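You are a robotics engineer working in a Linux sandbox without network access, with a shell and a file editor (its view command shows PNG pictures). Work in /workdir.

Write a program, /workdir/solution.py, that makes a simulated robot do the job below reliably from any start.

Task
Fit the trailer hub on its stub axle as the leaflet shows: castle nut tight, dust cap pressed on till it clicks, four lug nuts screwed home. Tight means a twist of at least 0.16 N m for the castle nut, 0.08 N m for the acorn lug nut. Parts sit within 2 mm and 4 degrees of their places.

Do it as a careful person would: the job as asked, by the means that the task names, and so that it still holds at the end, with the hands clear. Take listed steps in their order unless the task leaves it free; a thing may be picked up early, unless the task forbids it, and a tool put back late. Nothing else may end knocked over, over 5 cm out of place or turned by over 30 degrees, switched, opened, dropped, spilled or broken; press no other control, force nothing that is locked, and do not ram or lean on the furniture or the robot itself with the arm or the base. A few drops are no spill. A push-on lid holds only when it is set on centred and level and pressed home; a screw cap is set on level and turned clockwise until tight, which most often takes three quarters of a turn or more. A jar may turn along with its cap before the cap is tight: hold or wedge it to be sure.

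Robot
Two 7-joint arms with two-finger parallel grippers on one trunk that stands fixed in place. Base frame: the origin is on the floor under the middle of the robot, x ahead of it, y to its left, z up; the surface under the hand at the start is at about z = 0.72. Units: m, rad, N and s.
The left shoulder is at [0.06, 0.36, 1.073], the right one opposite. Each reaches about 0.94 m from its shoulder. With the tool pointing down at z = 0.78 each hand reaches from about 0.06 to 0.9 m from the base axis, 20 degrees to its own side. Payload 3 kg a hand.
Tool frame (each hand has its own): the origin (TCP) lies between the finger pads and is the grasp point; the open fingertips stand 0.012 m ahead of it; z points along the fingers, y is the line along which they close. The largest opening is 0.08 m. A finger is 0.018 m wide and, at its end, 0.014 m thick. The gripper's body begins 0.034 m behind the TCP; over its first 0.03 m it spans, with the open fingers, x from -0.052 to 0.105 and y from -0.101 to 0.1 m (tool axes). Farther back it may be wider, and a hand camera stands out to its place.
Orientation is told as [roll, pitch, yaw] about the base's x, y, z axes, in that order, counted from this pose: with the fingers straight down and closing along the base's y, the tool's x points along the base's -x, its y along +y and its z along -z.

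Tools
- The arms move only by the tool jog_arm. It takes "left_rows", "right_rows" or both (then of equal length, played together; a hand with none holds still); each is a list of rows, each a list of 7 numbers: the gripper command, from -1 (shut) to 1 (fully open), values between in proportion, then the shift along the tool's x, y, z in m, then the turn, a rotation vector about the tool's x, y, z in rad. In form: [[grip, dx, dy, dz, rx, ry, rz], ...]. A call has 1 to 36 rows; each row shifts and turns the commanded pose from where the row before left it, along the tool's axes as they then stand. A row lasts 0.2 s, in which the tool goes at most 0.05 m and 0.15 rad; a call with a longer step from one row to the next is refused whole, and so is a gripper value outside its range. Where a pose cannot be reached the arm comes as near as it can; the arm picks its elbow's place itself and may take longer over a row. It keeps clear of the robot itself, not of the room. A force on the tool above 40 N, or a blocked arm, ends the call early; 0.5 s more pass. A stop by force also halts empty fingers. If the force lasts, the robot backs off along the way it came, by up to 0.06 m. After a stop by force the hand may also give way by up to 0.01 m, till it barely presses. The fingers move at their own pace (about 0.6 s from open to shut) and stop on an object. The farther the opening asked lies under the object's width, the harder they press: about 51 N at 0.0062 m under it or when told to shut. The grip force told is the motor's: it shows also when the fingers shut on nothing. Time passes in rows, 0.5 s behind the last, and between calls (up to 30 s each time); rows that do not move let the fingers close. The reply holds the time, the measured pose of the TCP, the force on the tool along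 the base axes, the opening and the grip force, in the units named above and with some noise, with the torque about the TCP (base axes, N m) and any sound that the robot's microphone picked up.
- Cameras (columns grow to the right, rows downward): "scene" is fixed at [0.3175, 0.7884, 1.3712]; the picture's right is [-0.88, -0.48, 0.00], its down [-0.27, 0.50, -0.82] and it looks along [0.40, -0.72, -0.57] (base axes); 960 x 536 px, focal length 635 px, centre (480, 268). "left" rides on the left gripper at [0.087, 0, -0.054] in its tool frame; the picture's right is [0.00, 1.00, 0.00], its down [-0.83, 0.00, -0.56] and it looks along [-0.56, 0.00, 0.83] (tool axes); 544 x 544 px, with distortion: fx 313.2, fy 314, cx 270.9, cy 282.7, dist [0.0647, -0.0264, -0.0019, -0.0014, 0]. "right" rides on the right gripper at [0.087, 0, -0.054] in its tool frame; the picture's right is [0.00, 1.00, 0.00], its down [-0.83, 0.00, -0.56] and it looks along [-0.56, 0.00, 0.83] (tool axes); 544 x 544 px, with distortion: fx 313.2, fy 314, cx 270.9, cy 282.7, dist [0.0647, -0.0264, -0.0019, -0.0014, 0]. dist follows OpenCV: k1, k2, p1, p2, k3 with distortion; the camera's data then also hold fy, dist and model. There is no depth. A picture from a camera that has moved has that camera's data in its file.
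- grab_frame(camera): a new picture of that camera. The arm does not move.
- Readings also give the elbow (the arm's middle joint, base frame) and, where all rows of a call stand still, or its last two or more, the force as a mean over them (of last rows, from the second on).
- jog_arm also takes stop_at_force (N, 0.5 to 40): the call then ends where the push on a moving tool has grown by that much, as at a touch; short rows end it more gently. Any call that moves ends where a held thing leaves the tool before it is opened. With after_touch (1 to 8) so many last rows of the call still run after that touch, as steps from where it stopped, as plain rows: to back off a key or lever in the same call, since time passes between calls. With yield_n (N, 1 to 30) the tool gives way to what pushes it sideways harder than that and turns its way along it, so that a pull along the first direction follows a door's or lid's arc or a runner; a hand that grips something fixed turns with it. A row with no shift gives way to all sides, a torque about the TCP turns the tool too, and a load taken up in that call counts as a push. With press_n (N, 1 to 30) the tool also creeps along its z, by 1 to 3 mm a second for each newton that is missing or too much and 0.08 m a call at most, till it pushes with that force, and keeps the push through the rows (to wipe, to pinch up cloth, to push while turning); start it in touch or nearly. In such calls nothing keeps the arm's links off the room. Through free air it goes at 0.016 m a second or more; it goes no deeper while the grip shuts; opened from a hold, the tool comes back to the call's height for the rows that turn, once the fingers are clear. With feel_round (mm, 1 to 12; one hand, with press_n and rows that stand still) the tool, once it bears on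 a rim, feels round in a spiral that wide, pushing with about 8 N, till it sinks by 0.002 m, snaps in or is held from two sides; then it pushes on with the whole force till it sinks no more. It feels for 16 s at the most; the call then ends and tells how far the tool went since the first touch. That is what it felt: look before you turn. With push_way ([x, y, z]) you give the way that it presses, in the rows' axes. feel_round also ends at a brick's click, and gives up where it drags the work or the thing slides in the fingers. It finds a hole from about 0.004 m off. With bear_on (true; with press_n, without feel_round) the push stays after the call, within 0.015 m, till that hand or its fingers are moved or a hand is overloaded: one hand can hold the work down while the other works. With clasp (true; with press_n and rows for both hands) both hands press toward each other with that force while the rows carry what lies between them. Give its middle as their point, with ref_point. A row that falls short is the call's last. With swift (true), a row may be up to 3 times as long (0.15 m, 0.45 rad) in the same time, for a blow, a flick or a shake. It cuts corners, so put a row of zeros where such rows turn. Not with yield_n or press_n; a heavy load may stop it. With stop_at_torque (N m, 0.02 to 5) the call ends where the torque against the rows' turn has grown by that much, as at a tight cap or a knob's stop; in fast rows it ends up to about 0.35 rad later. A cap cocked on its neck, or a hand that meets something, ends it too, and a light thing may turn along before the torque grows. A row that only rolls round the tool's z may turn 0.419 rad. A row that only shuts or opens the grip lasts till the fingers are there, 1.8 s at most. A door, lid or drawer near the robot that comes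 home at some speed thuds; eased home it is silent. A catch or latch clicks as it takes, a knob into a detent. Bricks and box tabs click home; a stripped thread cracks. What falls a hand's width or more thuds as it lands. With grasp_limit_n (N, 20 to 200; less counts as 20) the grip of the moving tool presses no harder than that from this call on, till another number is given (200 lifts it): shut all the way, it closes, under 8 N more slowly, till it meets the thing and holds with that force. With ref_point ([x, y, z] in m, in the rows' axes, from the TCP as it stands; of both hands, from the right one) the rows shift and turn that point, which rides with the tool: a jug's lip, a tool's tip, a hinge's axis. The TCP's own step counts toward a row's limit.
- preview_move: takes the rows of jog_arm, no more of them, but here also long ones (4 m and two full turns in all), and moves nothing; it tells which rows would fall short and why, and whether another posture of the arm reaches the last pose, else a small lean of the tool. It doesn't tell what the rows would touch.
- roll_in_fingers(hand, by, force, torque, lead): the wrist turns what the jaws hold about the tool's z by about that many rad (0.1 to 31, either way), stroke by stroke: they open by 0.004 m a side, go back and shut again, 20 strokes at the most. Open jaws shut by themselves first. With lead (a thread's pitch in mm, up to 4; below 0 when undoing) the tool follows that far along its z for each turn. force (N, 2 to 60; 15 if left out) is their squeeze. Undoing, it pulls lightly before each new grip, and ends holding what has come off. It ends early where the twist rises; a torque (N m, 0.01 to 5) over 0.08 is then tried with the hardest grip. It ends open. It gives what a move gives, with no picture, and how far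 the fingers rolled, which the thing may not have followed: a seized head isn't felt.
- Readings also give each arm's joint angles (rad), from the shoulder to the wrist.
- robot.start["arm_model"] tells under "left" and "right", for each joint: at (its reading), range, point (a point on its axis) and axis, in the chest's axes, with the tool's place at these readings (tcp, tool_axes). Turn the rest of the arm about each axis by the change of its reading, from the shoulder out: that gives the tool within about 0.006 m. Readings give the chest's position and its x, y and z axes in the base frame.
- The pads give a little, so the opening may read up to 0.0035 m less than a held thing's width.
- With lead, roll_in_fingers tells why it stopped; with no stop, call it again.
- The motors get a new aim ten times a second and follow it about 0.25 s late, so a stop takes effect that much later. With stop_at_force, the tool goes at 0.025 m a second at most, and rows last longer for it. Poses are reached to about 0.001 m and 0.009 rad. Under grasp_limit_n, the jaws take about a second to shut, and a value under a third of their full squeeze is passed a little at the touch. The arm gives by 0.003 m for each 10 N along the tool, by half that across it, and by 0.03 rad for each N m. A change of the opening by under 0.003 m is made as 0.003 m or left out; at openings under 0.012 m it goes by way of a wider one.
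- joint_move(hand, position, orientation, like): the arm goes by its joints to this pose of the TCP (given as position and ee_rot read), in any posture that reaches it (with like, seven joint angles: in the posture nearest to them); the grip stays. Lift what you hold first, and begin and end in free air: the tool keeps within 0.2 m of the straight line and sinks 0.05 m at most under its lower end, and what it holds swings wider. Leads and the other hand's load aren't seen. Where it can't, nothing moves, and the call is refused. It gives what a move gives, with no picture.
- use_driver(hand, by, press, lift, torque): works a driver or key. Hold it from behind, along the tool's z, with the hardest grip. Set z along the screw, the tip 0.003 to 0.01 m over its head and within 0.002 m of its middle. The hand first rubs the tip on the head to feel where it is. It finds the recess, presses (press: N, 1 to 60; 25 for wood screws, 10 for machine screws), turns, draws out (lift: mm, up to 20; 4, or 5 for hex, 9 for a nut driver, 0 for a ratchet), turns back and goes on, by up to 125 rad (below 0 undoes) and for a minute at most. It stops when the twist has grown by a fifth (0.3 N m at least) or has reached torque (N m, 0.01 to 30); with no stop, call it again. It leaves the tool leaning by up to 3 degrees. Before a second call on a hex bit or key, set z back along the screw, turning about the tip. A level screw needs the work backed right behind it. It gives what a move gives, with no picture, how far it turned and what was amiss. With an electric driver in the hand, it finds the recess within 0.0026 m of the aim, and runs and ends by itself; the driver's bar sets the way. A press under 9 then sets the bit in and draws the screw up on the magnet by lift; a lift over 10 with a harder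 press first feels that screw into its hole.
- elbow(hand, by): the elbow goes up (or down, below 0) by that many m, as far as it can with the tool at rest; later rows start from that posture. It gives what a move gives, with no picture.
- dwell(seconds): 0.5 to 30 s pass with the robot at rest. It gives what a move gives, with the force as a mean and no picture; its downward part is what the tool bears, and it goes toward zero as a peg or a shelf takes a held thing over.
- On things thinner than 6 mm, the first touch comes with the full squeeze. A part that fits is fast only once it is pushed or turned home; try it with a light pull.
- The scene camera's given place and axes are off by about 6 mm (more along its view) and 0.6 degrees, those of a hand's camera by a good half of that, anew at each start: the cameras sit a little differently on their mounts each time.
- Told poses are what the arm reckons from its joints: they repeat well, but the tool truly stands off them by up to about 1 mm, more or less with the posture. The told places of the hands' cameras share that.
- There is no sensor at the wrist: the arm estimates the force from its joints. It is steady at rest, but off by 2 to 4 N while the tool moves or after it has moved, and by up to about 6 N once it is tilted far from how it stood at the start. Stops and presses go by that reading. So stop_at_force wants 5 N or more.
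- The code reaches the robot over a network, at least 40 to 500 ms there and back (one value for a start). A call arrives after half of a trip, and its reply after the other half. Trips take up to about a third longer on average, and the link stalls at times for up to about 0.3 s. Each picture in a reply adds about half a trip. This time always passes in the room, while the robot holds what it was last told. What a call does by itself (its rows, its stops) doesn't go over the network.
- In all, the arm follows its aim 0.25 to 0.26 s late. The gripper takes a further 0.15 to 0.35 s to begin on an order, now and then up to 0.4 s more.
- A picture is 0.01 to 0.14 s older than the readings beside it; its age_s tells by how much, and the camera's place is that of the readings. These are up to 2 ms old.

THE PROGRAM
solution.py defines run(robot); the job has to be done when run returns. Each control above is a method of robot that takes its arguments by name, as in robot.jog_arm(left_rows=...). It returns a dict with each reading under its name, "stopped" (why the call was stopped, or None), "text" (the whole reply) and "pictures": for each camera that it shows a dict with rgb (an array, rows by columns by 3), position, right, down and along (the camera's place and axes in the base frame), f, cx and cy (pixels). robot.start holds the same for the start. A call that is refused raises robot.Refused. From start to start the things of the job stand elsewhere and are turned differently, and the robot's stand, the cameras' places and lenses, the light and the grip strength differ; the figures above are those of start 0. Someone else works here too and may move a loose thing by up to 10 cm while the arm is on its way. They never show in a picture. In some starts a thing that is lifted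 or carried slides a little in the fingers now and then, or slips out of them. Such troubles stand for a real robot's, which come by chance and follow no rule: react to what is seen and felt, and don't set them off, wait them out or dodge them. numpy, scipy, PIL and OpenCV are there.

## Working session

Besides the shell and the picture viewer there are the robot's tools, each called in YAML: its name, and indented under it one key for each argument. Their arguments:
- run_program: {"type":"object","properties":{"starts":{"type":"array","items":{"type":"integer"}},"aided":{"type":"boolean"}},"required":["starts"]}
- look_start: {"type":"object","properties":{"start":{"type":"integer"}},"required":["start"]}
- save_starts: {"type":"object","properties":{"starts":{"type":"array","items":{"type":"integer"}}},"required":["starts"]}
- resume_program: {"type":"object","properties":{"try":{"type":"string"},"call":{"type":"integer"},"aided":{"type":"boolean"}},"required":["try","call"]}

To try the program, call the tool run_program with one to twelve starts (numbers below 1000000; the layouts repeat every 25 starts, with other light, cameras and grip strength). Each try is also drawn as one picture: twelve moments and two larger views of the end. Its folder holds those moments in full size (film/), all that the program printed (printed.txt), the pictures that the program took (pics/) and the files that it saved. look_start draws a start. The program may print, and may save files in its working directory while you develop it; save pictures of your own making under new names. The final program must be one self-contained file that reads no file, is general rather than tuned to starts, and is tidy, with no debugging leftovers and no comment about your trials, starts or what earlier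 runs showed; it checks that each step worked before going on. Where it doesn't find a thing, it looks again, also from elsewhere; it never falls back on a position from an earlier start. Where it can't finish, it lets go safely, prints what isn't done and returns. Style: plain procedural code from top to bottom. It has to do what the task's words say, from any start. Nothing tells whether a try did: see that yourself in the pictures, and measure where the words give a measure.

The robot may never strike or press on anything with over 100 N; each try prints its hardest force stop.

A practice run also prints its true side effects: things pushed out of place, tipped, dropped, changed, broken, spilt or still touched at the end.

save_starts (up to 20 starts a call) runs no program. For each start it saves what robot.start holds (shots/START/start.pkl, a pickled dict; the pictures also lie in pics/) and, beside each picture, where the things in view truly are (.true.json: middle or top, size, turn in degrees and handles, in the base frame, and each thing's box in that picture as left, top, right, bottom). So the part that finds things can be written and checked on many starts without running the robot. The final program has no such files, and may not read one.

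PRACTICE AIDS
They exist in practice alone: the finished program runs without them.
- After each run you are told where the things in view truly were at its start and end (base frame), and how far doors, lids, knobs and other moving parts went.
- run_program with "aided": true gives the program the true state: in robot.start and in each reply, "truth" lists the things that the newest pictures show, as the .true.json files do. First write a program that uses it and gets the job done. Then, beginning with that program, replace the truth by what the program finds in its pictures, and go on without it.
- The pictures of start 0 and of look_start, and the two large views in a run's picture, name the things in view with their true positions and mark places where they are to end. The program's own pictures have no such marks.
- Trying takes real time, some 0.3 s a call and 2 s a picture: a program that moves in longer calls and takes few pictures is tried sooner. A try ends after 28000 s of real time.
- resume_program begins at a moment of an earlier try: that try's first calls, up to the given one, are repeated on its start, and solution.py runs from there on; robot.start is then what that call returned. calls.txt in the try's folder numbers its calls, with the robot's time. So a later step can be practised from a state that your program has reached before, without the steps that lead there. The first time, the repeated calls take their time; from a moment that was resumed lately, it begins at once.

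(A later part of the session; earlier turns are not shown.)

```bash
cd /workdir; cat src/g_find.py src/h_things.py
```

```text
# ---------------------------------------------------------------- recognising the parts

def spun(axes, span, step):
    return [turn(UP * angle * DEG) @ axes for angle in range(0, span, step)]


UPRIGHT, UPSIDE_DOWN, ON_ITS_SIDE = np.eye(3), turn([np.pi, 0, 0]), turn([np.pi / 2, 0, 0])
RESTS = {"seal": [UPRIGHT], "washer": [UPRIGHT], "hub": spun(UPRIGHT, 90, 10),
         "inner bearing": [UPRIGHT, UPSIDE_DOWN], "outer bearing": [UPRIGHT, UPSIDE_DOWN],
         "dust cap": [UPRIGHT, UPSIDE_DOWN],
         "castle nut": spun(UPRIGHT, 60, 20) + spun(UPSIDE_DOWN, 60, 20),
         "lug nut": spun(ON_ITS_SIDE, 180, 15) + spun(UPRIGHT, 60, 30)}


def ground(points):
    """Height of the table, board, rail or plate under the points."""
    height = np.full(points.shape[:-1], FIXTURE[0, 5])
    for middle_x, middle_y, half_x, half_y, _, top in FIXTURE[1:4]:
        height[(np.abs(points[..., 0] - middle_x) < half_x) & (np.abs(points[..., 1] - middle_y) < half_y)] = top
    return height


def resting(shape, places, axes):
    """The places at those heights at which the shape, turned so, touches the ground."""
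    points = placed(shape.shell, places, axes)
    return places + UP * (ground(points) - points[..., 2]).max(-1)[..., None]


def showing(views, place, count=4):
    """The nearest views that show a place."""
    pixels = [np.int32(project(view, place)) for view in views]
    views = [view for view, (column, row) in zip(views, pixels)
             if 20 < column < view.open.shape[1] - 20 and 20 < row < view.open.shape[0] - 20 and view.open[row, column]]
    return sorted(views, key=lambda view: np.linalg.norm(view.place - place))[:count]


def ranked(shape, views, choices):
    """For each choice of places and axes its best pose with a rough score; best first."""
    found = []
    for places, axes in choices:
        if len(places):
            edges, whole = support(shape, (places.mean(0), axes), views, 2, places, axes, 130)
            scores = edges / np.sqrt(whole + 300)
            found.append((scores.max(), (places[scores.argmax()], axes)))
    return sorted(found, key=lambda guess: -guess[0])


def guesses(kind, views, middle, reach):
    """Rough poses of a part that lies, stands or leans within reach of a place."""
    shape = SHAPES[kind]
    ticks = np.arange(-reach, reach + MM, 3 * MM)
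    places = middle + np.stack(np.meshgrid(ticks, ticks, [0]), -1).reshape(-1, 3)
    around = (shape.radius + reach) * np.array([heading(angle * DEG) for angle in range(0, 360, 90)])
    downhill = unit(around[ground(middle + around) < ground(middle - around)])
    choices = []
    for rest in RESTS[kind]:
        level = resting(shape, places, rest)
        choices.append((level, rest))
        for axes in (turn(np.cross(UP, way) * angle * DEG) @ rest for way in downhill for angle in (18, 36)):
            leaning = resting(shape, places, axes)
            choices.append((leaning[leaning[:, 2] < level[:, 2] + MM], axes))
    return ranked(shape, views, choices)


def bore_darkness(pose, views):
    """Positive where the open end of a lug nut shows as dark as it should, negative where it shows bright."""
    mouth = placed(block((-3.5, 3.5), (-3.5, 3.5), (-14, -14), 2), *pose)
    total = 0.0
    for view in showing(views, mouth.mean(0)):
        facing = unit(pose[0] - view.place) @ pose[1][:, 2] - 0.15
        light = cv2.remap(view.light, np.float32(project(view, mouth))[None], None, cv2.INTER_LINEAR)
        total += max(facing, 0) * max(0.45 - light.mean(), -0.45)
    return total


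def best_fit(kind, views, poses, rounds=0):
    """Refine rough poses and keep the best, for some more rounds if asked. A lug nut is tried both ways round."""
    def merit(fit):
        if kind == "lug nut":
            return fit.score + 500 * bore_darkness(fit.pose, views)
        return fit.score * (1 + 0.1 * fit.pose[1][2, 2])

    fits = [refine(SHAPES[kind], pose, views, 1.5 * MM, 6 * DEG) for pose in poses]
    for _ in range(rounds):
        fits += [refine(SHAPES[kind], fit.pose, views, 1.5 * MM, 8 * DEG) for fit in sorted(fits, key=merit)[-2:]]
    if kind == "lug nut":
        place, axes = max(fits, key=lambda fit: fit.score).pose
        fits.append(refine(SHAPES[kind], (place - 2 * MM * axes[:, 2], axes @ UPSIDE_DOWN), views, MM, 4 * DEG))
    return max(fits, key=merit)


def is_plain(views, place):
    """Whether the views show nothing but bare wood, table or straight edges within 4 cm of a place."""
    for view in views:
        column, row = np.int32(project(view, place))
        half = int(40 * MM * view.picture["f"] / np.linalg.norm(view.place - place))
        window = np.s_[max(row - half, 0):row + half, max(column - half, 0):column + half]
        strong = view.direction[window][view.strength[window] * view.open[window] > 0.6]
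        if len(strong) - abs(np.exp(2j * strong).sum()) > half:
            return False
    return True


def scan(kind, views, tiles, count):
    """The best fits of a kind of part on the tiles, which are 6 cm wide."""
    found = []
    for tile in tiles:
        near = showing(views, tile)
        if not is_plain(near, tile):
            found.append(guesses(kind, near, tile, 30 * MM)[:2])
    found.sort(key=lambda pair: -pair[0][0])
    fits = [best_fit(kind, showing(views, pair[0][1][0]), [pose for _, pose in pair], 1) for pair in found[:count]]
    return sorted(fits, key=lambda fit: -fit.score)


def fit_upright(kind, views, place, heights):
    """The best fit of a part that stands upright over a place, at one of the heights."""
    spins = {"hub": spun(UPRIGHT, 90, 5), "castle nut": spun(UPRIGHT, 60, 10), "lug nut": spun(UPRIGHT, 60, 10)}
    places = place * [1, 1, 0] + heights[:, None] * UP
    choices = [(group, axes) for group in np.array_split(places, len(places) // 8 + 1)
               for axes in spins.get(kind, [UPRIGHT])]
    fits = [refine(SHAPES[kind], pose, views, np.array([0.5, 0.5, 1.5]) * MM, np.array([1.5, 1.5, 4]) * DEG)
            for _, pose in ranked(SHAPES[kind], views, choices)[:4]]
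    return max(fits, key=lambda fit: fit.score)


# ---------------------------------------------------------------- keeping track of the parts

TILES = np.array([[x, y, 0] for x in range(-210, 160, 60) for y in range(-450, 460, 60)]) * MM
LOOKOUTS = np.array([[-130, -330, 0], [80, -330, 0], [80, -150, 0], [-130, -110, 0], [-130, 110, 0], [-130, 330, 0],
                     [70, 280, 0]]) * MM
STUD_CIRCLE = 50.8 * MM


def make_thing(kind, pose):
    """A part in a pose, with upright solids that enclose it."""
    place, axes = pose
    hull = placed(SHAPES[kind].hull, place, axes)
    solids = [[*place[:2], 0, 0, np.linalg.norm((hull - place)[:, :2], axis=1).max(), hull[:, 2].max()]]
    if kind == "hub" and axes[2, 2] > 0.99:
        pieces = [(0, 0, 30.5, 38), (0, 0, 42, -5.5)] + [(out, angle, radius, top) for angle in range(45, 360, 90)
                                                         for out, radius, top in ((42, 24, -5.5), (50.8, 6, 12))]
        solids = [[*(place + axes @ heading(angle * DEG) * out * MM)[:2], 0, 0, radius * MM, place[2] + top * MM]
                  for out, angle, radius, top in pieces]
    return SimpleNamespace(kind=kind, pose=pose, solids=np.array(solids), looked=None, sure=True)


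def on_peg(kind):
    return np.append(PEGS[kind], 8) * MM + SHAPES[kind].foot * UP, UPRIGHT


def settled(kind, pose):
    """A fitted pose, made exact where the part lies flat on the ground or sits on its peg."""
    place, axes = pose
    if kind in ("seal", "washer") and axes[2, 2] < 0:
        axes = axes @ UPSIDE_DOWN
    faces = [axes[:, 2], -axes[:, 2]] + [axes @ heading(angle * DEG) for angle in range(30, 360, 60) if "nut" in kind]
    face = max(faces, key=lambda normal: normal[2])
    if face[2] < np.cos(6 * DEG):
        return place, axes
    axes = turn(np.cross(face, UP)) @ axes
    heights = [resting(SHAPES[kind], place, axes)[2]] + ([on_peg(kind)[0][2]] if kind in PEGS else [])
    height = min(heights, key=lambda height: abs(height - place[2]))
    return (np.append(place[:2], height) if abs(height - place[2]) < 2.5 * MM else place), axes


def lacking(job, kind):
    return job.todo.count(kind) - sum(thing.kind == kind for thing in job.loose)


def recognise(job, views, tiles):
    """Add to the loose things those parts that show in the views and aren't accounted for yet."""
    def note(kind, fit):
        job.loose.append(make_thing(kind, settled(kind, fit.pose)))
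        job.loose[-1].sure = fit.share > PARTS[kind].share and fit.score > 70
        for view in views:
            hide(view, placed(1.1 * SHAPES[kind].hull, *fit.pose))

    for view in views:
        hide(view, block((-11, 11), (-11, 11), (20, 126), 200))
        for thing in job.loose + job.fitted:
            hide(view, placed(1.1 * SHAPES[thing.kind].hull, *thing.pose))
    for kind in (kind for kind in PEGS if lacking(job, kind)):
        fit = refine(SHAPES[kind], on_peg(kind), showing(views, on_peg(kind)[0]), MM, 2 * DEG)
        if fit.share > 0.3:
            note(kind, fit)
    for view in views:
        for x, y, _, _, radius, top in FIXTURE[-len(PEGS):] / MM:
            hide(view, loft([(radius + 2, 0), (radius + 2, 8), (13, top)], (x, y)).reshape(-1, 3))
    for kind in sorted(SHAPES, key=lambda kind: -SHAPES[kind].radius):
        for fit in scan(kind, views, tiles, 4 + 2 * lacking(job, kind)) if lacking(job, kind) else []:
            taken = [thing.pose[0] for thing in job.loose] + [place for other, place in job.empty if other == kind]
            if (lacking(job, kind) and fit.share > 0.6 * PARTS[kind].share
                    and all(np.linalg.norm(fit.pose[0] - place) > 15 * MM for place in taken)):
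                note(kind, fit)


def nearer_arm(job, place):
    return min(job.left, job.right, key=lambda arm: np.linalg.norm(place - arm.shoulder) - 0.06 * (arm is job.left))


def search(job, near=None, views=()):
    """Look for the parts that are lacking, round a place or all over the bench."""
    views = list(views)
    targets = LOOKOUTS if near is None else [near * [1, 1, 0]]
    for target in targets:
        target = target + np.append(CHANCE.uniform(-20 * MM, 20 * MM, 2), 0)
        views += look_at(job, nearer_arm(job, target), target, 0.26, 2 if near is None else 4)
    recognise(job, views, TILES if near is None else TILES[np.linalg.norm(TILES - targets[0], axis=1) < 0.19])
    if near is None and any(lacking(job, kind) for kind in PARTS):
        job.empty = []
    job.unknown = ANY_PART if lacking(job, "hub") else ANY_PART[:0]


def inspect(job, arm, thing):
    """Look at a thing from close by. Gives it with its exact pose, or None where it isn't there."""
    kind, place = thing.kind, thing.pose[0]
    views = look_at(job, arm, place, 0.125 + 1.2 * SHAPES[kind].radius, 3, subject=thing)
    job.loose = [other for other in job.loose if other is not thing]
    fit = best_fit(kind, views, [thing.pose] + [pose for _, pose in guesses(kind, views, place, 12 * MM)[:6]], 2)
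    if fit.share < PARTS[kind].share or fit.score < 60:
        job.empty.append((kind, place))
        return None
    thing = make_thing(kind, settled(kind, refine(SHAPES[kind], settled(kind, fit.pose), views, 0.5 * MM * (1 - UP),
                                                  DEG * UP, (1, 0, 0, 0)).pose))
    thing.looked = arm
    job.loose.append(thing)
    return thing
```

```bash
cd /workdir; cat src/i_grasp.py
```

```text
# ---------------------------------------------------------------- picking up and setting down

HOVER = 40 * MM


def lying_frame(thing):
    """Axes of a thing of which z points up, as nearly as its shape allows; x runs along a lying lug nut."""
    along = thing.pose[1][:, 2]
    if thing.kind == "lug nut" and abs(along[2]) < 0.8:
        across = unit(np.cross(UP, along))
        return np.array([along, across, np.cross(along, across)]).T
    return thing.pose[1] if along[2] > 0 else thing.pose[1] @ UPSIDE_DOWN


def upright_pitch(along):
    """The tool's pitch at which a part stands upright, from the part's axis in the tool's frame."""
    return np.arctan2(-along[..., 0], -along[..., 2])


def fit_for_mounting(kind, along):
    middle = 38 * DEG if kind == "lug nut" else 0
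    return (np.abs(upright_pitch(along) - middle) < 14 * DEG) & (np.abs(along[..., 1]) < np.sin(8 * DEG))


def way_out(axes):
    """The steepest direction in which open fingers leave what lies between them."""
    return unit(UP - axes[..., 2:, 1] * axes[..., 1])


def grasps(job, arm, thing, mounting, count=6):
    """The best ways to take a thing, either as it has to be mounted or just to carry it."""
    kind, part, frame = thing.kind, PARTS[thing.kind], lying_frame(thing)
    yaws, pitches, heights, aside, spare = (grid.ravel() for grid in np.meshgrid(
        np.arange(0, 360, 15) * DEG, np.array([-52, -45, -37, -30, -20, -10, 0, 15, 25]) * DEG,
        np.arange(part.low, part.high + 0.1 * MM, 1.5 * MM), np.array([0] if mounting else [0, -3, 3, -6, 6]) * MM,
        np.array([16, 9, 5]) * MM))
    askew = wrapped(yaws, part.step * DEG)
    axes = frame @ attitude(yaws, pitches)
    out = way_out(axes)
    places = thing.pose[0] + heights[:, None] * out + aside[:, None] * np.cross(out, axes[..., 1])
    usable = (np.abs(askew) < 31 * DEG) & (np.abs(np.sum((places - thing.pose[0]) * axes[..., 0], 1)) < part.aside)
    along = thing.pose[1][:, 2] @ axes
    if mounting:
        usable &= (np.abs(askew) < DEG) & fit_for_mounting(kind, along)
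    cost = np.full(len(places), np.inf)
    cost[usable] = strain(arm, places[usable], axes[usable])
    if mounting and kind != "lug nut":
        pitch = upright_pitch(along[usable])
        cost[usable] += np.abs(pitch) + 0.5 * strain(arm, np.tile(0.15 * UP, (len(pitch), 1)), attitude(0.0, pitch))
    cost += (50 * (heights - part.low) + 70 * np.abs(aside) + 35 * (16 * MM - spare) + 4 * askew ** 2
             + 0.4 * (1 + axes[:, 2, 2]) + np.abs(axes[:, 2, 1]) + CHANCE.uniform(0, 0.02 + 0.15 * job.setbacks, len(cost))
             + 0.05 * np.abs(lean_and_yaw(arm, places, axes)[1] - yaw_middle(arm, places)))
    solids = solids_of(job, thing)
    gaps = np.array([clearance(thing.pose[0][None] * [1, 1, 0], [solid]) for solid in solids])
    shell = placed(SHAPES[kind].hull, *thing.pose)
    found = []
    order = np.argsort(cost)[:np.isfinite(cost).sum()]
    for some in np.array_split(order, len(order) // 150 + 1):
        if not len(some) or len(found) >= count and cost[some[0]] > found[count - 1].cost:
            break
        local = (shell - places[some, None]) @ axes[some]
        opening = np.minimum(2 * np.abs(local[..., 1]).max(1) + spare[some], FULL_OPENING)
        opening = np.full(len(some), 76 * MM) if kind == "hub" else opening
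        fingers = placed(finger_points(opening), places[some], axes[some])
        close = solids[gaps < 80 * MM]
        shut = clearance(placed(finger_points(part.width), places[some], axes[some]), FIXTURE[:4])
        room = np.minimum(*(clearance(fingers + rise * out[some, None], close) for rise in (3 * MM, 15 * MM)))
        free = (np.minimum(shut, clearance(fingers, close)) > 0.3 * MM) & (room > 1.2 * MM) & (local[..., 2].min(1) > -31 * MM)
        for best, width, gap in zip(some[free], opening[free], room[free]):
            hand = clearance(placed(HAND_POINTS, places[best], axes[best]), solids[gaps < 0.25])
            if hand > 3 * MM:
                tight = max(0, 1 - gap / (4 * MM)) + 0.5 * max(0, 1 - hand / (10 * MM))
                spin = 0 if kind == "seal" else yaws[best] - askew[best]
                gripped = (frame @ attitude(spin, pitches[best])).T @ thing.pose[1]
                found.append(SimpleNamespace(cost=cost[best] + tight, pose=(places[best], axes[best]), opening=width,
                                             pitch=pitches[best], gripped=gripped))
        found.sort(key=lambda grasp: grasp.cost)
    return found[:count]


def in_hand(arm, pose):
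    return (pose[0] - arm.place) @ arm.axes, arm.axes.T @ pose[1]


def holding_at(held, place, yaw, pitch):
    """Tool poses that bring the middle of the held part to a place."""
    axes = attitude(yaw, pitch)
    return place - axes @ held.pose[0], axes


def see_held(arm):
    """Check in a picture that the part is in the hand, and note where it has slid in the fingers."""
    held, view = arm.held, snap(arm)
    place, axes = arm.place + arm.axes @ held.pose[0], arm.axes @ held.pose[1]
    starts = [(place + arm.axes @ [x * MM, 0, z * MM], turn(arm.axes[:, 1] * swing * DEG) @ axes)
              for x, z, swing in ((0, 0, 0), (0, 5, 0), (5, 0, 0), (-5, 0, 0), (0, 0, 20), (0, 0, -20))]
    shape = SQUEEZED_SEAL if held.kind == "seal" else SHAPES[held.kind]
    fits = [refine(shape, pose, [view], np.array([2, 0.3, 2]) * MM, np.array([1.5, 6, 2]) * DEG, frame=arm.axes)
            for pose in starts]
    fit = max(fits, key=lambda fit: fit.score * (1.15 if fit is fits[0] else 1))
    if fit.share < 0.8 * PARTS[held.kind].share:
        return False
    if np.linalg.norm(fit.pose[0] - place) > 2 * MM or fit.pose[1][:, 2] @ axes[:, 2] < np.cos(4 * DEG):
        offset, axes = in_hand(arm, fit.pose)
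        held.pose = (offset * [1, 0, 1], axes)
    return True


def still_holds(arm):
    """Whether the part is still in the hand. The soft seal can't be felt, so it has to be seen."""
    if arm.held.kind == "seal":
        return see_held(arm)
    return 0.75 * PARTS[arm.held.kind].width < arm.width < PARTS[arm.held.kind].width + 10 * MM


def carry_through(arm, poses):
    """Follow the poses with a part in the hand. False when it is lost or the arm is held up."""
    for _ in range(3):
        if follow(arm, poses):
            return arm.held.kind == "seal" or still_holds(arm)
        if "left the tool" not in (arm.stopped or "") or not still_holds(arm):
            return False
        nearest = np.argmin([np.linalg.norm(place - arm.place) + 0.1 * np.linalg.norm(axes - arm.axes) for place, axes in poses])
        poses = route(arm, arm.aim, poses[nearest]) + poses[nearest + 1:]
    return False


def let_go(arm, rise=HOVER):
    """Open the fingers a little and draw them away from the part."""
    width = max(arm.width, PARTS[arm.held.kind].width) if arm.held else arm.width
    arm.held = None
    set_fingers(arm, min(width + 9 * MM, FULL_OPENING))
    shift(arm, rise * way_out(arm.aim[1]), step=15 * MM)


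def pick_up(job, arm, thing, options):
    """Take a thing by the first grasp that the arm can reach. True when it hangs in the hand."""
    kind, part = thing.kind, PARTS[thing.kind]
    for grasp in options:
        (place, axes), arm.opening = grasp.pose, grasp.opening
        hover = (place + HOVER * way_out(axes), axes)
        way = plan_way(arm, solids_of(job), hover)
        if way and can_follow(arm, way + route(arm, hover, (place, axes), 10 * MM)):
            break
    else:
        return False
    if not follow(arm, way):
        return False
    true_up(arm, 0.4)
    fit = refine(SHAPES[kind], thing.pose, [snap(arm)], 0.7 * MM, 2 * DEG, (1, 1, 1, 0, 0, 0))
    if fit.share < 0.6 * part.share or np.linalg.norm(fit.pose[0] - thing.pose[0]) > 3 * MM:
        return False
    move(arm, place - (1.5 * MM * UP if kind == "washer" else 0), step=10 * MM, stop_at_force=7)
    if np.linalg.norm(arm.place - place) > 3 * MM:
        move(arm, hover[0], step=15 * MM)
        return False
    set_fingers(arm, 45.5 * MM if kind == "seal" else 0, grasp_limit_n=part.force)
    arm.held = SimpleNamespace(kind=kind, pose=(in_hand(arm, thing.pose)[0] * [1, 0, 1], grasp.gripped),
                               up=lying_frame(thing)[:, 2] @ thing.pose[1])
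    if kind != "seal" and not still_holds(arm):
        let_go(arm)
        return False
    job.loose = [other for other in job.loose if other is not thing]
    return carry_through(arm, route(arm, arm.aim, hover, 8 * MM))


def with_stack(job):
    """The bench as it will be once the hub and its cap stand on the axle."""
    stack = [make_thing(kind, (PARTS[kind].seat * UP, UPRIGHT)) for kind in ("hub", "dust cap")]
    return SimpleNamespace(**{**vars(job), "fitted": job.fitted + stack})


def set_down(job, arm):
    """Put the held part on a free spot of the board where the left hand can take it as it has to be mounted."""
    held, shape, solids = arm.held, SHAPES[arm.held.kind], solids_of(job)
    pitch = np.clip(upright_pitch(held.pose[1] @ held.up), -52 * DEG, 25 * DEG)
    x, y, yaws = (grid.ravel() for grid in np.meshgrid(np.arange(-155, 130, 20) * MM, np.arange(-330, 340, 20) * MM,
                                                       np.arange(0, 360, 20) * DEG))
    spots = np.stack([x, y, np.full(len(x), 11.5 * MM if held.kind == "lug nut" else shape.foot)], -1)
    places, axes = holding_at(held, spots, yaws, pitch)
    places[:, 2] = np.maximum(places[:, 2] - MM, MM - (finger_points(arm.width) @ axes[0, 2]).min())
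    room = clearance(spots[:, None] * [1, 1, 0], solids[2:]) - shape.radius
    cost = (strain(arm, places, axes) + 2 * np.linalg.norm(places - arm.place, axis=1) + 2 * np.maximum(0, 1 - room / 0.035)
            + 0.1 * np.abs(lean_and_yaw(arm, places, axes)[1] - lean_and_yaw(arm, *arm.aim)[1]))
    if held.kind == "lug nut":
        domes = axes @ held.pose[1][:, 2]
        again = attitude(np.arctan2(domes[:, 1], domes[:, 0]), -45 * DEG)
    else:
        again = attitude(yaw_middle(job.left, spots))
    cost += 2 * strain(job.left, spots, again)
    cost[(room < 10 * MM) | (x - 0.8 * shape.radius < -180 * MM) | (np.abs(y) + shape.radius > 360 * MM)] = np.inf
    for best in np.argsort(cost)[:min(np.isfinite(cost).sum(), 150)]:
        goal, thing = (places[best], axes[best]), make_thing(held.kind, (spots[best], axes[best] @ held.pose[1]))
        if clearance(placed(HAND_POINTS, *goal), solids) < 3 * MM or not grasps(with_stack(job), job.left, thing, True, 1):
            continue
        hover = (goal[0] + 25 * MM * UP, goal[1])
        way = plan_way(arm, solids, hover)
        if way and can_follow(arm, way + route(arm, hover, goal, 10 * MM)):
            if not carry_through(arm, way):
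                return False
            move(arm, goal[0], step=2.5 * MM, stop_at_force=6)
            job.loose.append(thing)
            let_go(arm)
            return True
    return False


def recover(job, arm):
    """After a carry that went wrong: put down what is still held, or look for it where it fell."""
    if arm.held and still_holds(arm) and set_down(job, arm):
        return
    if arm.held and still_holds(arm):
        move(arm, arm.aim[0] * [1, 1, 0], step=2.5 * MM, stop_at_force=6)
    if arm.held:
        place = arm.place
        let_go(arm)
        job.empty = []
        search(job, place)


def best_plan(job, things, mounting):
    """The easiest way to take one of the things. Moving it first counts as dearer than taking it for mounting."""
    ways = [(job.left, False, 1.2), (job.right, False, 1.2)] + [(job.left, True, 0)] * mounting
    plans = [SimpleNamespace(cost=options[0].cost + penalty, thing=thing, arm=arm, mounting=direct, options=options)
             for thing in things for arm, direct, penalty in ways
             for options in [grasps(job, arm, thing, direct)] if options]
    none = SimpleNamespace(cost=np.inf, thing=things[0], arm=nearer_arm(job, things[0].pose[0]), options=[])
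    return min(plans, key=lambda plan: plan.cost, default=none)


def carry_out(job, plan):
    """Go one step on with a plan: look at its thing, or take it. True when the thing is held for mounting."""
    arm, thing = plan.arm, plan.thing
    if thing.looked is not arm:
        if not inspect(job, arm, thing):
            search(job, thing.pose[0])
        return False
    park(job, job.right if arm is job.left else job.left)
    if pick_up(job, arm, thing, plan.options) and (plan.mounting or set_down(job, arm)):
        return plan.mounting
    thing.looked = None
    job.setbacks += 1
    recover(job, arm)
    return False


def fetch(job, kind):
    """Get a part into the left hand, held as it has to be mounted. Parts that lie awkwardly are moved first."""
    for _ in range(16):
        things = [thing for thing in job.loose if thing.kind == kind]
        if not things:
            search(job)
        elif carry_out(job, best_plan(job, things, True)):
            return True
    return False


def clear_behind_axle(job):
    """Bring those parts to the front that the hub would hide from the hands."""
    for _ in range(12):
        plans = [best_plan(job, [thing], False) for thing in job.loose
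                 if thing.kind in ("castle nut", "dust cap", "lug nut")]
        plans = [plan for plan in plans if best_plan(with_stack(job), [plan.thing], True).cost > plan.cost + 0.6]
        if not plans:
            return
        carry_out(job, min(plans, key=lambda plan: plan.cost))
```

```bash
cd /workdir; cat src/j_mount.py src/k_lugs.py src/l_run.py
```

```text
# ---------------------------------------------------------------- fitting the parts on the axle

AXLE_TOP, SPINDLE_TOP = 126 * MM, 112 * MM
TAPS = np.array([[0, 0, 0]] + [radius * heading(angle * DEG) for radius, first in ((1.1, 0), (2.2, 30))
                               for angle in range(first, 360, 60)]) * MM


def held_height(arm):
    return (arm.place + arm.axes @ arm.held.pose[0])[2]


def bring_over(job, arm, place, yaw):
    """Carry the held part, upright, to a place, and allow for any slide in the fingers on the way."""
    for _ in range(3):
        goal = holding_at(arm.held, place, yaw, upright_pitch(arm.held.pose[1][:, 2]))
        near = np.linalg.norm(goal[0] - arm.aim[0]) < 20 * MM
        way = route(arm, arm.aim, goal, 10 * MM) if near else plan_way(arm, solids_of(job), goal, 8 * MM)
        before = arm.held.pose
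        if not (way and carry_through(arm, way) and see_held(arm)):
            return False
        if not fit_for_mounting(arm.held.kind, arm.held.pose[1][:, 2]):
            return False
        if arm.held.pose is before:
            return True
    return True


def lower_onto(arm, rim, narrow, bottom, taps):
    """Lower the held part over a rim and through a narrow place; the heights are those of its middle.

    The hand steers onto its line while the part still has play. Where that lands on the rim, it tries beside.
    """
    (start, axes), top = arm.aim, held_height(arm)
    for offset in taps:
        line = start + offset - top * UP
        move(arm, line + top * UP, axes)
        for height in np.linspace(top, narrow + 1.5 * MM, 4)[1:]:
            true_up(arm, 0.6)
            if not move(arm, line + height * UP, axes, step=10 * MM, stop_at_force=6):
                break
        else:
            true_up(arm, 0.6)
            if move(arm, line + max(narrow - 8 * MM, bottom) * UP, axes, step=2 * MM, stop_at_force=6):
                move(arm, line + bottom * UP, axes, step=10 * MM, stop_at_force=6)
        if held_height(arm) < rim - 3 * MM:
            return True
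        move(arm, np.append(arm.aim[0][:2], start[2]), axes, step=10 * MM)
        if not still_holds(arm):
            break
    return False


def lowest_height(job, arm):
    """How low the held part's middle can be brought over the axle before the hand meets something."""
    heights = np.arange(PARTS[arm.held.kind].seat - 2 * MM, held_height(arm), 0.5 * MM)
    places = arm.aim[0] + (heights[:, None] - held_height(arm)) * UP
    body = np.concatenate([HAND_POINTS, finger_points(arm.width)])
    return heights[np.argmax(clearance(placed(body, places, arm.aim[1]), solids_of(job)) > 1.5 * MM)]


def thread_on_spindle(job, arm):
    """Lower a ring or the hub over the spindle as far as the hand goes, and let it slide down to its seat."""
    rim = AXLE_TOP + SHAPES[arm.held.kind].foot
    narrow = rim if arm.held.kind == "washer" else rim - AXLE_TOP + SPINDLE_TOP
    if not bring_over(job, arm, (rim + 10 * MM) * UP, 0.0):
        return False
    if not lower_onto(arm, rim, narrow, lowest_height(job, arm), TAPS):
        return False
    let_go(arm, 0.17 - arm.place[2])
    return True


def push_down(job, arm, kind, yaw):
    """Level a ring that hangs askew on the spindle, with a fingertip on either side, so that it slides down."""
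    arm.opening = 44 * MM if kind == "hub" else 28 * MM
    if travel(arm, solids_of(job), (0.16 * UP, attitude(yaw)), margin=4 * MM):
        bottom = max(PARTS[kind].seat + SHAPES[kind].foot + FINGERTIP, 98 * MM)
        move(arm, bottom * UP, attitude(yaw), step=2 * MM, stop_at_force=15)
        move(arm, 0.16 * UP, step=15 * MM)


def screw_on_castle_nut(job, arm):
    """Set the castle nut on its thread and turn it clockwise, stroke by stroke, till it is tight twice running."""
    rim = AXLE_TOP + SHAPES["castle nut"].foot
    first, last, height = 60 * DEG, -180 * DEG, 129.5 * MM
    if not (bring_over(job, arm, (rim + 10 * MM) * UP, first) and lower_onto(arm, rim, rim, rim - 8 * MM, TAPS)):
        return False
    arm.held, yaw, stops = None, first, 0
    for _ in range(18):
        set_fingers(arm, 40 * MM)
        move(arm, height * UP, attitude(yaw), angle=0.4)
        set_fingers(arm, 0, grasp_limit_n=40)
        if not 27 * MM < arm.width < 36 * MM:
            break
        end = max(last, yaw - 240 * DEG) if stops == 0 else yaw - 60 * DEG
        finished = move(arm, (height - 1.5 * MM * (yaw - end) / (2 * np.pi)) * UP, attitude(end), angle=0.12, stop_at_torque=0.45)
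        turned = yaw - lean_and_yaw(arm, arm.place, arm.axes)[1]
        stops = 0 if finished else 1 if turned > 20 * DEG else stops + 1
        if stops == 2:
            break
        yaw = first - (turned + first - yaw + 5 * DEG) % (60 * DEG) + 5 * DEG
    let_go(arm)
    return stops == 2


def press_on_cap(job, arm):
    """Set the cap on the hub and press it down with the shut fingertips till it clicks."""
    seat = PARTS["dust cap"].seat
    if not bring_over(job, arm, (seat + 40 * MM) * UP, 0.0):
        return False
    if not lower_onto(arm, seat + 10 * MM, seat + 8 * MM, seat - 2 * MM, TAPS):
        return False
    heard = arm.text
    let_go(arm)
    set_fingers(arm, 0, grasp_limit_n=20)
    home = seat + SHAPES["dust cap"].foot + FINGERTIP
    for force in (25, 32, 38):
        move(arm, (home + 10 * MM) * UP, attitude(0.0), step=10 * MM)
        move(arm, (home - 15 * MM) * UP, step=2 * MM, stop_at_force=force)
        heard += arm.text
        if "snap" in heard or "click" in heard:
            break
    move(arm, (home + HOVER) * UP, step=15 * MM)
    return "snap" in heard or "click" in heard


def shows_brass(view, radius, height):
    """Whether the near side of a circle round the axle is yellow."""
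    toward = np.arctan2(view.place[1], view.place[0])
    points = np.array([radius * heading(toward + angle * DEG) + height * UP for angle in range(-90, 91, 10)])
    red, _, blue = np.median(cv2.remap(view.rgb, np.float32(project(view, points))[None], None, cv2.INTER_LINEAR)[0], 0)
    return blue < 0.75 * red


def is_seated(job, kind):
    """Look whether the part that was fitted last sits on the axle at its height."""
    seat, views = PARTS[kind].seat, []
    for _ in range(2):
        views += look_at(job, job.left, seat * UP, 0.14 + SHAPES[kind].radius, 2, views, job.fitted[-1])
        fit = fit_upright(kind, views, np.zeros(3), np.array([seat]))
        if (fit.share > PARTS[kind].share and abs(fit.pose[0][2] - seat) < 2 * MM
                and (kind != "washer" or any(shows_brass(view, 16 * MM, seat + 1.5 * MM) for view in views))):
            return True
    return False


def fit_on_axle(job, kind):
    """Fetch a part, fit it and see that it sits at its height."""
    mount = {"castle nut": screw_on_castle_nut, "dust cap": press_on_cap}.get(kind, thread_on_spindle)
    for _ in range(5):
        if not fetch(job, kind):
            return False
        if not mount(job, job.left):
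            job.setbacks += 1
            recover(job, job.left)
            if not lacking(job, kind):
                continue
        job.fitted.append(make_thing(kind, (PARTS[kind].seat * UP, UPRIGHT)))
        for yaw in (-90, 0, -135) if mount is thread_on_spindle else ():
            if is_seated(job, kind):
                return True
            push_down(job, job.left, kind, yaw * DEG)
        if is_seated(job, kind):
            return True
        job.fitted.pop()
    return False


# ---------------------------------------------------------------- the lug nuts

# Each nut is screwed on at the same angle round the axle, where the left hand has room; the hub is turned to it.
WORK_ANGLE = 135 * DEG
STUD_TOP = 81.5 * MM
LUG_PITCH = 1.27 * MM


def at_stud(angle, height, swing):
    """The tool's pose with a nut between its fingertips, leaning away from the hub and swung round the stud."""
    axes = attitude(angle - np.pi + swing, 30 * DEG)
    return STUD_CIRCLE * heading(angle) + height * UP - 5 * MM * axes[:, 2], axes


def swung(angle, height, start, end, step):
    return [at_stud(angle, height, swing) for swing in np.linspace(start, end, int(abs(end - start) / step) + 2)[1:]]


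def reach_stud(job, arm, pose, opening):
    """Bring the open fingers round a stud or its nut, from above."""
    arm.opening = opening
    if not travel(arm, solids_of(job), (pose[0] - HOVER * pose[1][:, 2], pose[1]), margin=4 * MM):
        return False
    move(arm, pose[0], step=10 * MM, stop_at_force=7)
    if np.linalg.norm(arm.place - pose[0]) < 3 * MM:
        arm.aim = pose if not arm.stopped else arm.aim
        return True
    leave_stud(arm, opening)
    return False


def leave_stud(arm, opening=34 * MM):
    arm.held = None
    set_fingers(arm, opening)
    shift(arm, -HOVER * arm.aim[1][:, 2], step=10 * MM)


def look_at_stud(job):
    """The angle of the stud that is nearest to the work angle, and the height of a nut on it, if there is one."""
    hub = next(thing for thing in job.fitted if thing.kind == "hub")
    views = look_at(job, job.left, STUD_CIRCLE * heading(WORK_ANGLE) + 70 * MM * UP, 0.16, 3, subject=hub)
    fit = fit_upright("hub", views, np.zeros(3), np.array([PARTS["hub"].seat]))
    if fit.share < 0.12:
        return None, None
    studs = placed(STUD_CIRCLE * np.array([heading(angle * DEG) for angle in range(45, 360, 90)]), *fit.pose)
    stud = studs[np.argmax(studs @ heading(WORK_ANGLE))]
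    angle = np.arctan2(stud[1], stud[0]) % (2 * np.pi)
    hub.solids = make_thing("hub", (hub.pose[0], turn(UP * (angle - 45 * DEG)))).solids
    hub.solids[3::2, 4:] = 12 * MM, 100 * MM
    nut = fit_upright("lug nut", views, stud, np.arange(76, 97, 2) * MM)
    return angle, nut.pose[0][2] if nut.share > 0.12 else None


def turn_hub(job, arm, angle, has_nut):
    """Take the stud that stands at an angle between the fingers and lead it round to the work angle."""
    height, width = 78 * MM, 26 * MM if has_nut else 15 * MM
    swing = np.clip(WORK_ANGLE - angle, -30 * DEG, 30 * DEG)
    if not reach_stud(job, arm, at_stud(angle, height, swing), width + 12 * MM):
        return
    set_fingers(arm, width)
    shares = np.linspace(0, 1, int(abs(WORK_ANGLE - angle) / (5 * DEG)) + 2)[1:]
    follow(arm, [at_stud(angle + share * (WORK_ANGLE - angle), height, swing * (1 - share)) for share in shares])
    set_fingers(arm, 0, grasp_limit_n=20)
    leave_stud(arm)


def set_nut_on_stud(job, arm, angle):
    """Lower the held nut onto the stud and give it a first turn."""
    stud, rim, yaw = STUD_CIRCLE * heading(angle), STUD_TOP + SHAPES["lug nut"].foot, angle - np.pi
    if not bring_over(job, arm, stud + (rim + 10 * MM) * UP, yaw):
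        return False
    if not lower_onto(arm, rim - 2 * MM, rim, rim - 14 * MM, TAPS @ turn(UP * yaw).T):
        return False
    middle, pitch = arm.aim[0] + arm.aim[1] @ arm.held.pose[0], upright_pitch(arm.held.pose[1][:, 2])
    follow(arm, [holding_at(arm.held, middle, yaw - swing * DEG, pitch) for swing in (7.5, 15, 22.5, 30)])
    leave_stud(arm)
    return True


def run_down_nut(arm, angle, height, count):
    """Give the nut quick strokes of a sixth of a turn each."""
    for first in range(0, count, 3):
        level = height - first * LUG_PITCH / 6
        turning, back = (swung(angle, level, way * 30 * DEG, -way * 30 * DEG, 16 * DEG) for way in (1, -1))
        poses = back[-1:] + turning + turning[-1:] + back
        openings = [18 * MM] * (len(turning) + 1) + [29 * MM] * (len(back) + 1)
        repeats = min(3, count - first)
        if not follow(arm, poses * repeats, openings * repeats, swift=True, grasp_limit_n=200):
            return False
    return True


def tighten_nut(arm, angle, height):
    """Turn the nut on, stroke by stroke, till the twist rises twice running."""
    swing, stops = 30 * DEG, 0
    for _ in range(22):
        set_fingers(arm, 0, grasp_limit_n=40)
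        finished = follow(arm, swung(angle, height, swing, min(-30 * DEG, swing - 20 * DEG), 5 * DEG), stop_at_torque=0.35)
        reached = wrapped(lean_and_yaw(arm, arm.place, arm.axes)[1] - angle + np.pi)
        stops = 0 if finished else 1 if swing - reached > 15 * DEG else stops + 1
        if stops == 2:
            return True
        set_fingers(arm, 29 * MM)
        swing = reached + 60 * DEG if reached < -20 * DEG else reached
        follow(arm, swung(angle, height, reached, swing, 7 * DEG))
    return False


def screw_home(job, arm, angle, height):
    """Screw down the nut that stands at a height on the stud."""
    seat = PARTS["lug nut"].seat
    if not reach_stud(job, arm, at_stud(angle, height, 30 * DEG), 34 * MM):
        return False
    count = int((height - seat - 1.2 * MM) / LUG_PITCH * 6)
    tight = run_down_nut(arm, angle, height, count) and tighten_nut(arm, angle, seat + 2 * MM)
    leave_stud(arm)
    return tight


def fit_lug_nuts(job):
    """Screw a nut home on each stud in turn, and leave the hub as the leaflet shows it."""
    arm, tight, started = job.left, False, False
    for _ in range(40):
        angle, height = look_at_stud(job)
        if angle is None:
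            return False
        home = height is not None and height < PARTS["lug nut"].seat + 2 * MM
        if started and tight and home:
            job.todo.remove("lug nut")
            started = False
        if abs(angle - WORK_ANGLE) > (8 if job.todo else 2.5) * DEG:
            turn_hub(job, arm, angle, height is not None)
        elif not job.todo:
            return True
        elif height is None:
            if not fetch(job, "lug nut"):
                return False
            started, tight = set_nut_on_stud(job, arm, angle), False
            if not started:
                job.setbacks += 1
                recover(job, arm)
        elif home and not started:
            turn_hub(job, arm, angle + 90 * DEG, False)
        else:
            started, tight = True, screw_home(job, arm, angle, height)
    return False


# ---------------------------------------------------------------- the job

def get_to_know_the_bench(job, robot):
    """Find the axle, calibrate both hands' cameras on its plate and find the parts."""
    origin = find_plate([straightened(robot.start["pictures"][name]) for name in ("left", "right")])
    if origin is None:
        return False
    views = []
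    for arm in (job.right, job.left):
        set_origin(job.left, origin)
        if arm is job.right:
            set_origin(arm, origin)
        taken = calibrate(job, arm)
        if not taken:
            return False
        origin, views = arm.origin, views + taken
    search(job, views=views)
    for _ in range(8):
        doubtful = [thing for thing in job.loose if not thing.sure]
        if doubtful:
            inspect(job, nearer_arm(job, doubtful[0].pose[0]), doubtful[0])
        elif any(lacking(job, kind) for kind in PARTS):
            search(job)
    return True


def do_steps(job):
    if not job.fitted:
        clear_behind_axle(job)
    while job.todo[0] != "lug nut":
        job.setbacks = 0
        if not fit_on_axle(job, job.todo[0]):
            return False
        job.todo.pop(0)
    return fit_lug_nuts(job)


def make_job(robot):
    return SimpleNamespace(left=make_arm(robot, "left"), right=make_arm(robot, "right"), loose=[], fitted=[], empty=[],
                           unknown=ANY_PART, todo=list(PARTS) + ["lug nut"] * 3, setbacks=0)


def run(robot):
    job = make_job(robot)
    done = get_to_know_the_bench(job, robot) and do_steps(job)
    for arm in (job.left, job.right):
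        park(job, arm)
    print("The hub is fitted." if done else "Not done: " + ", ".join(job.todo))
```

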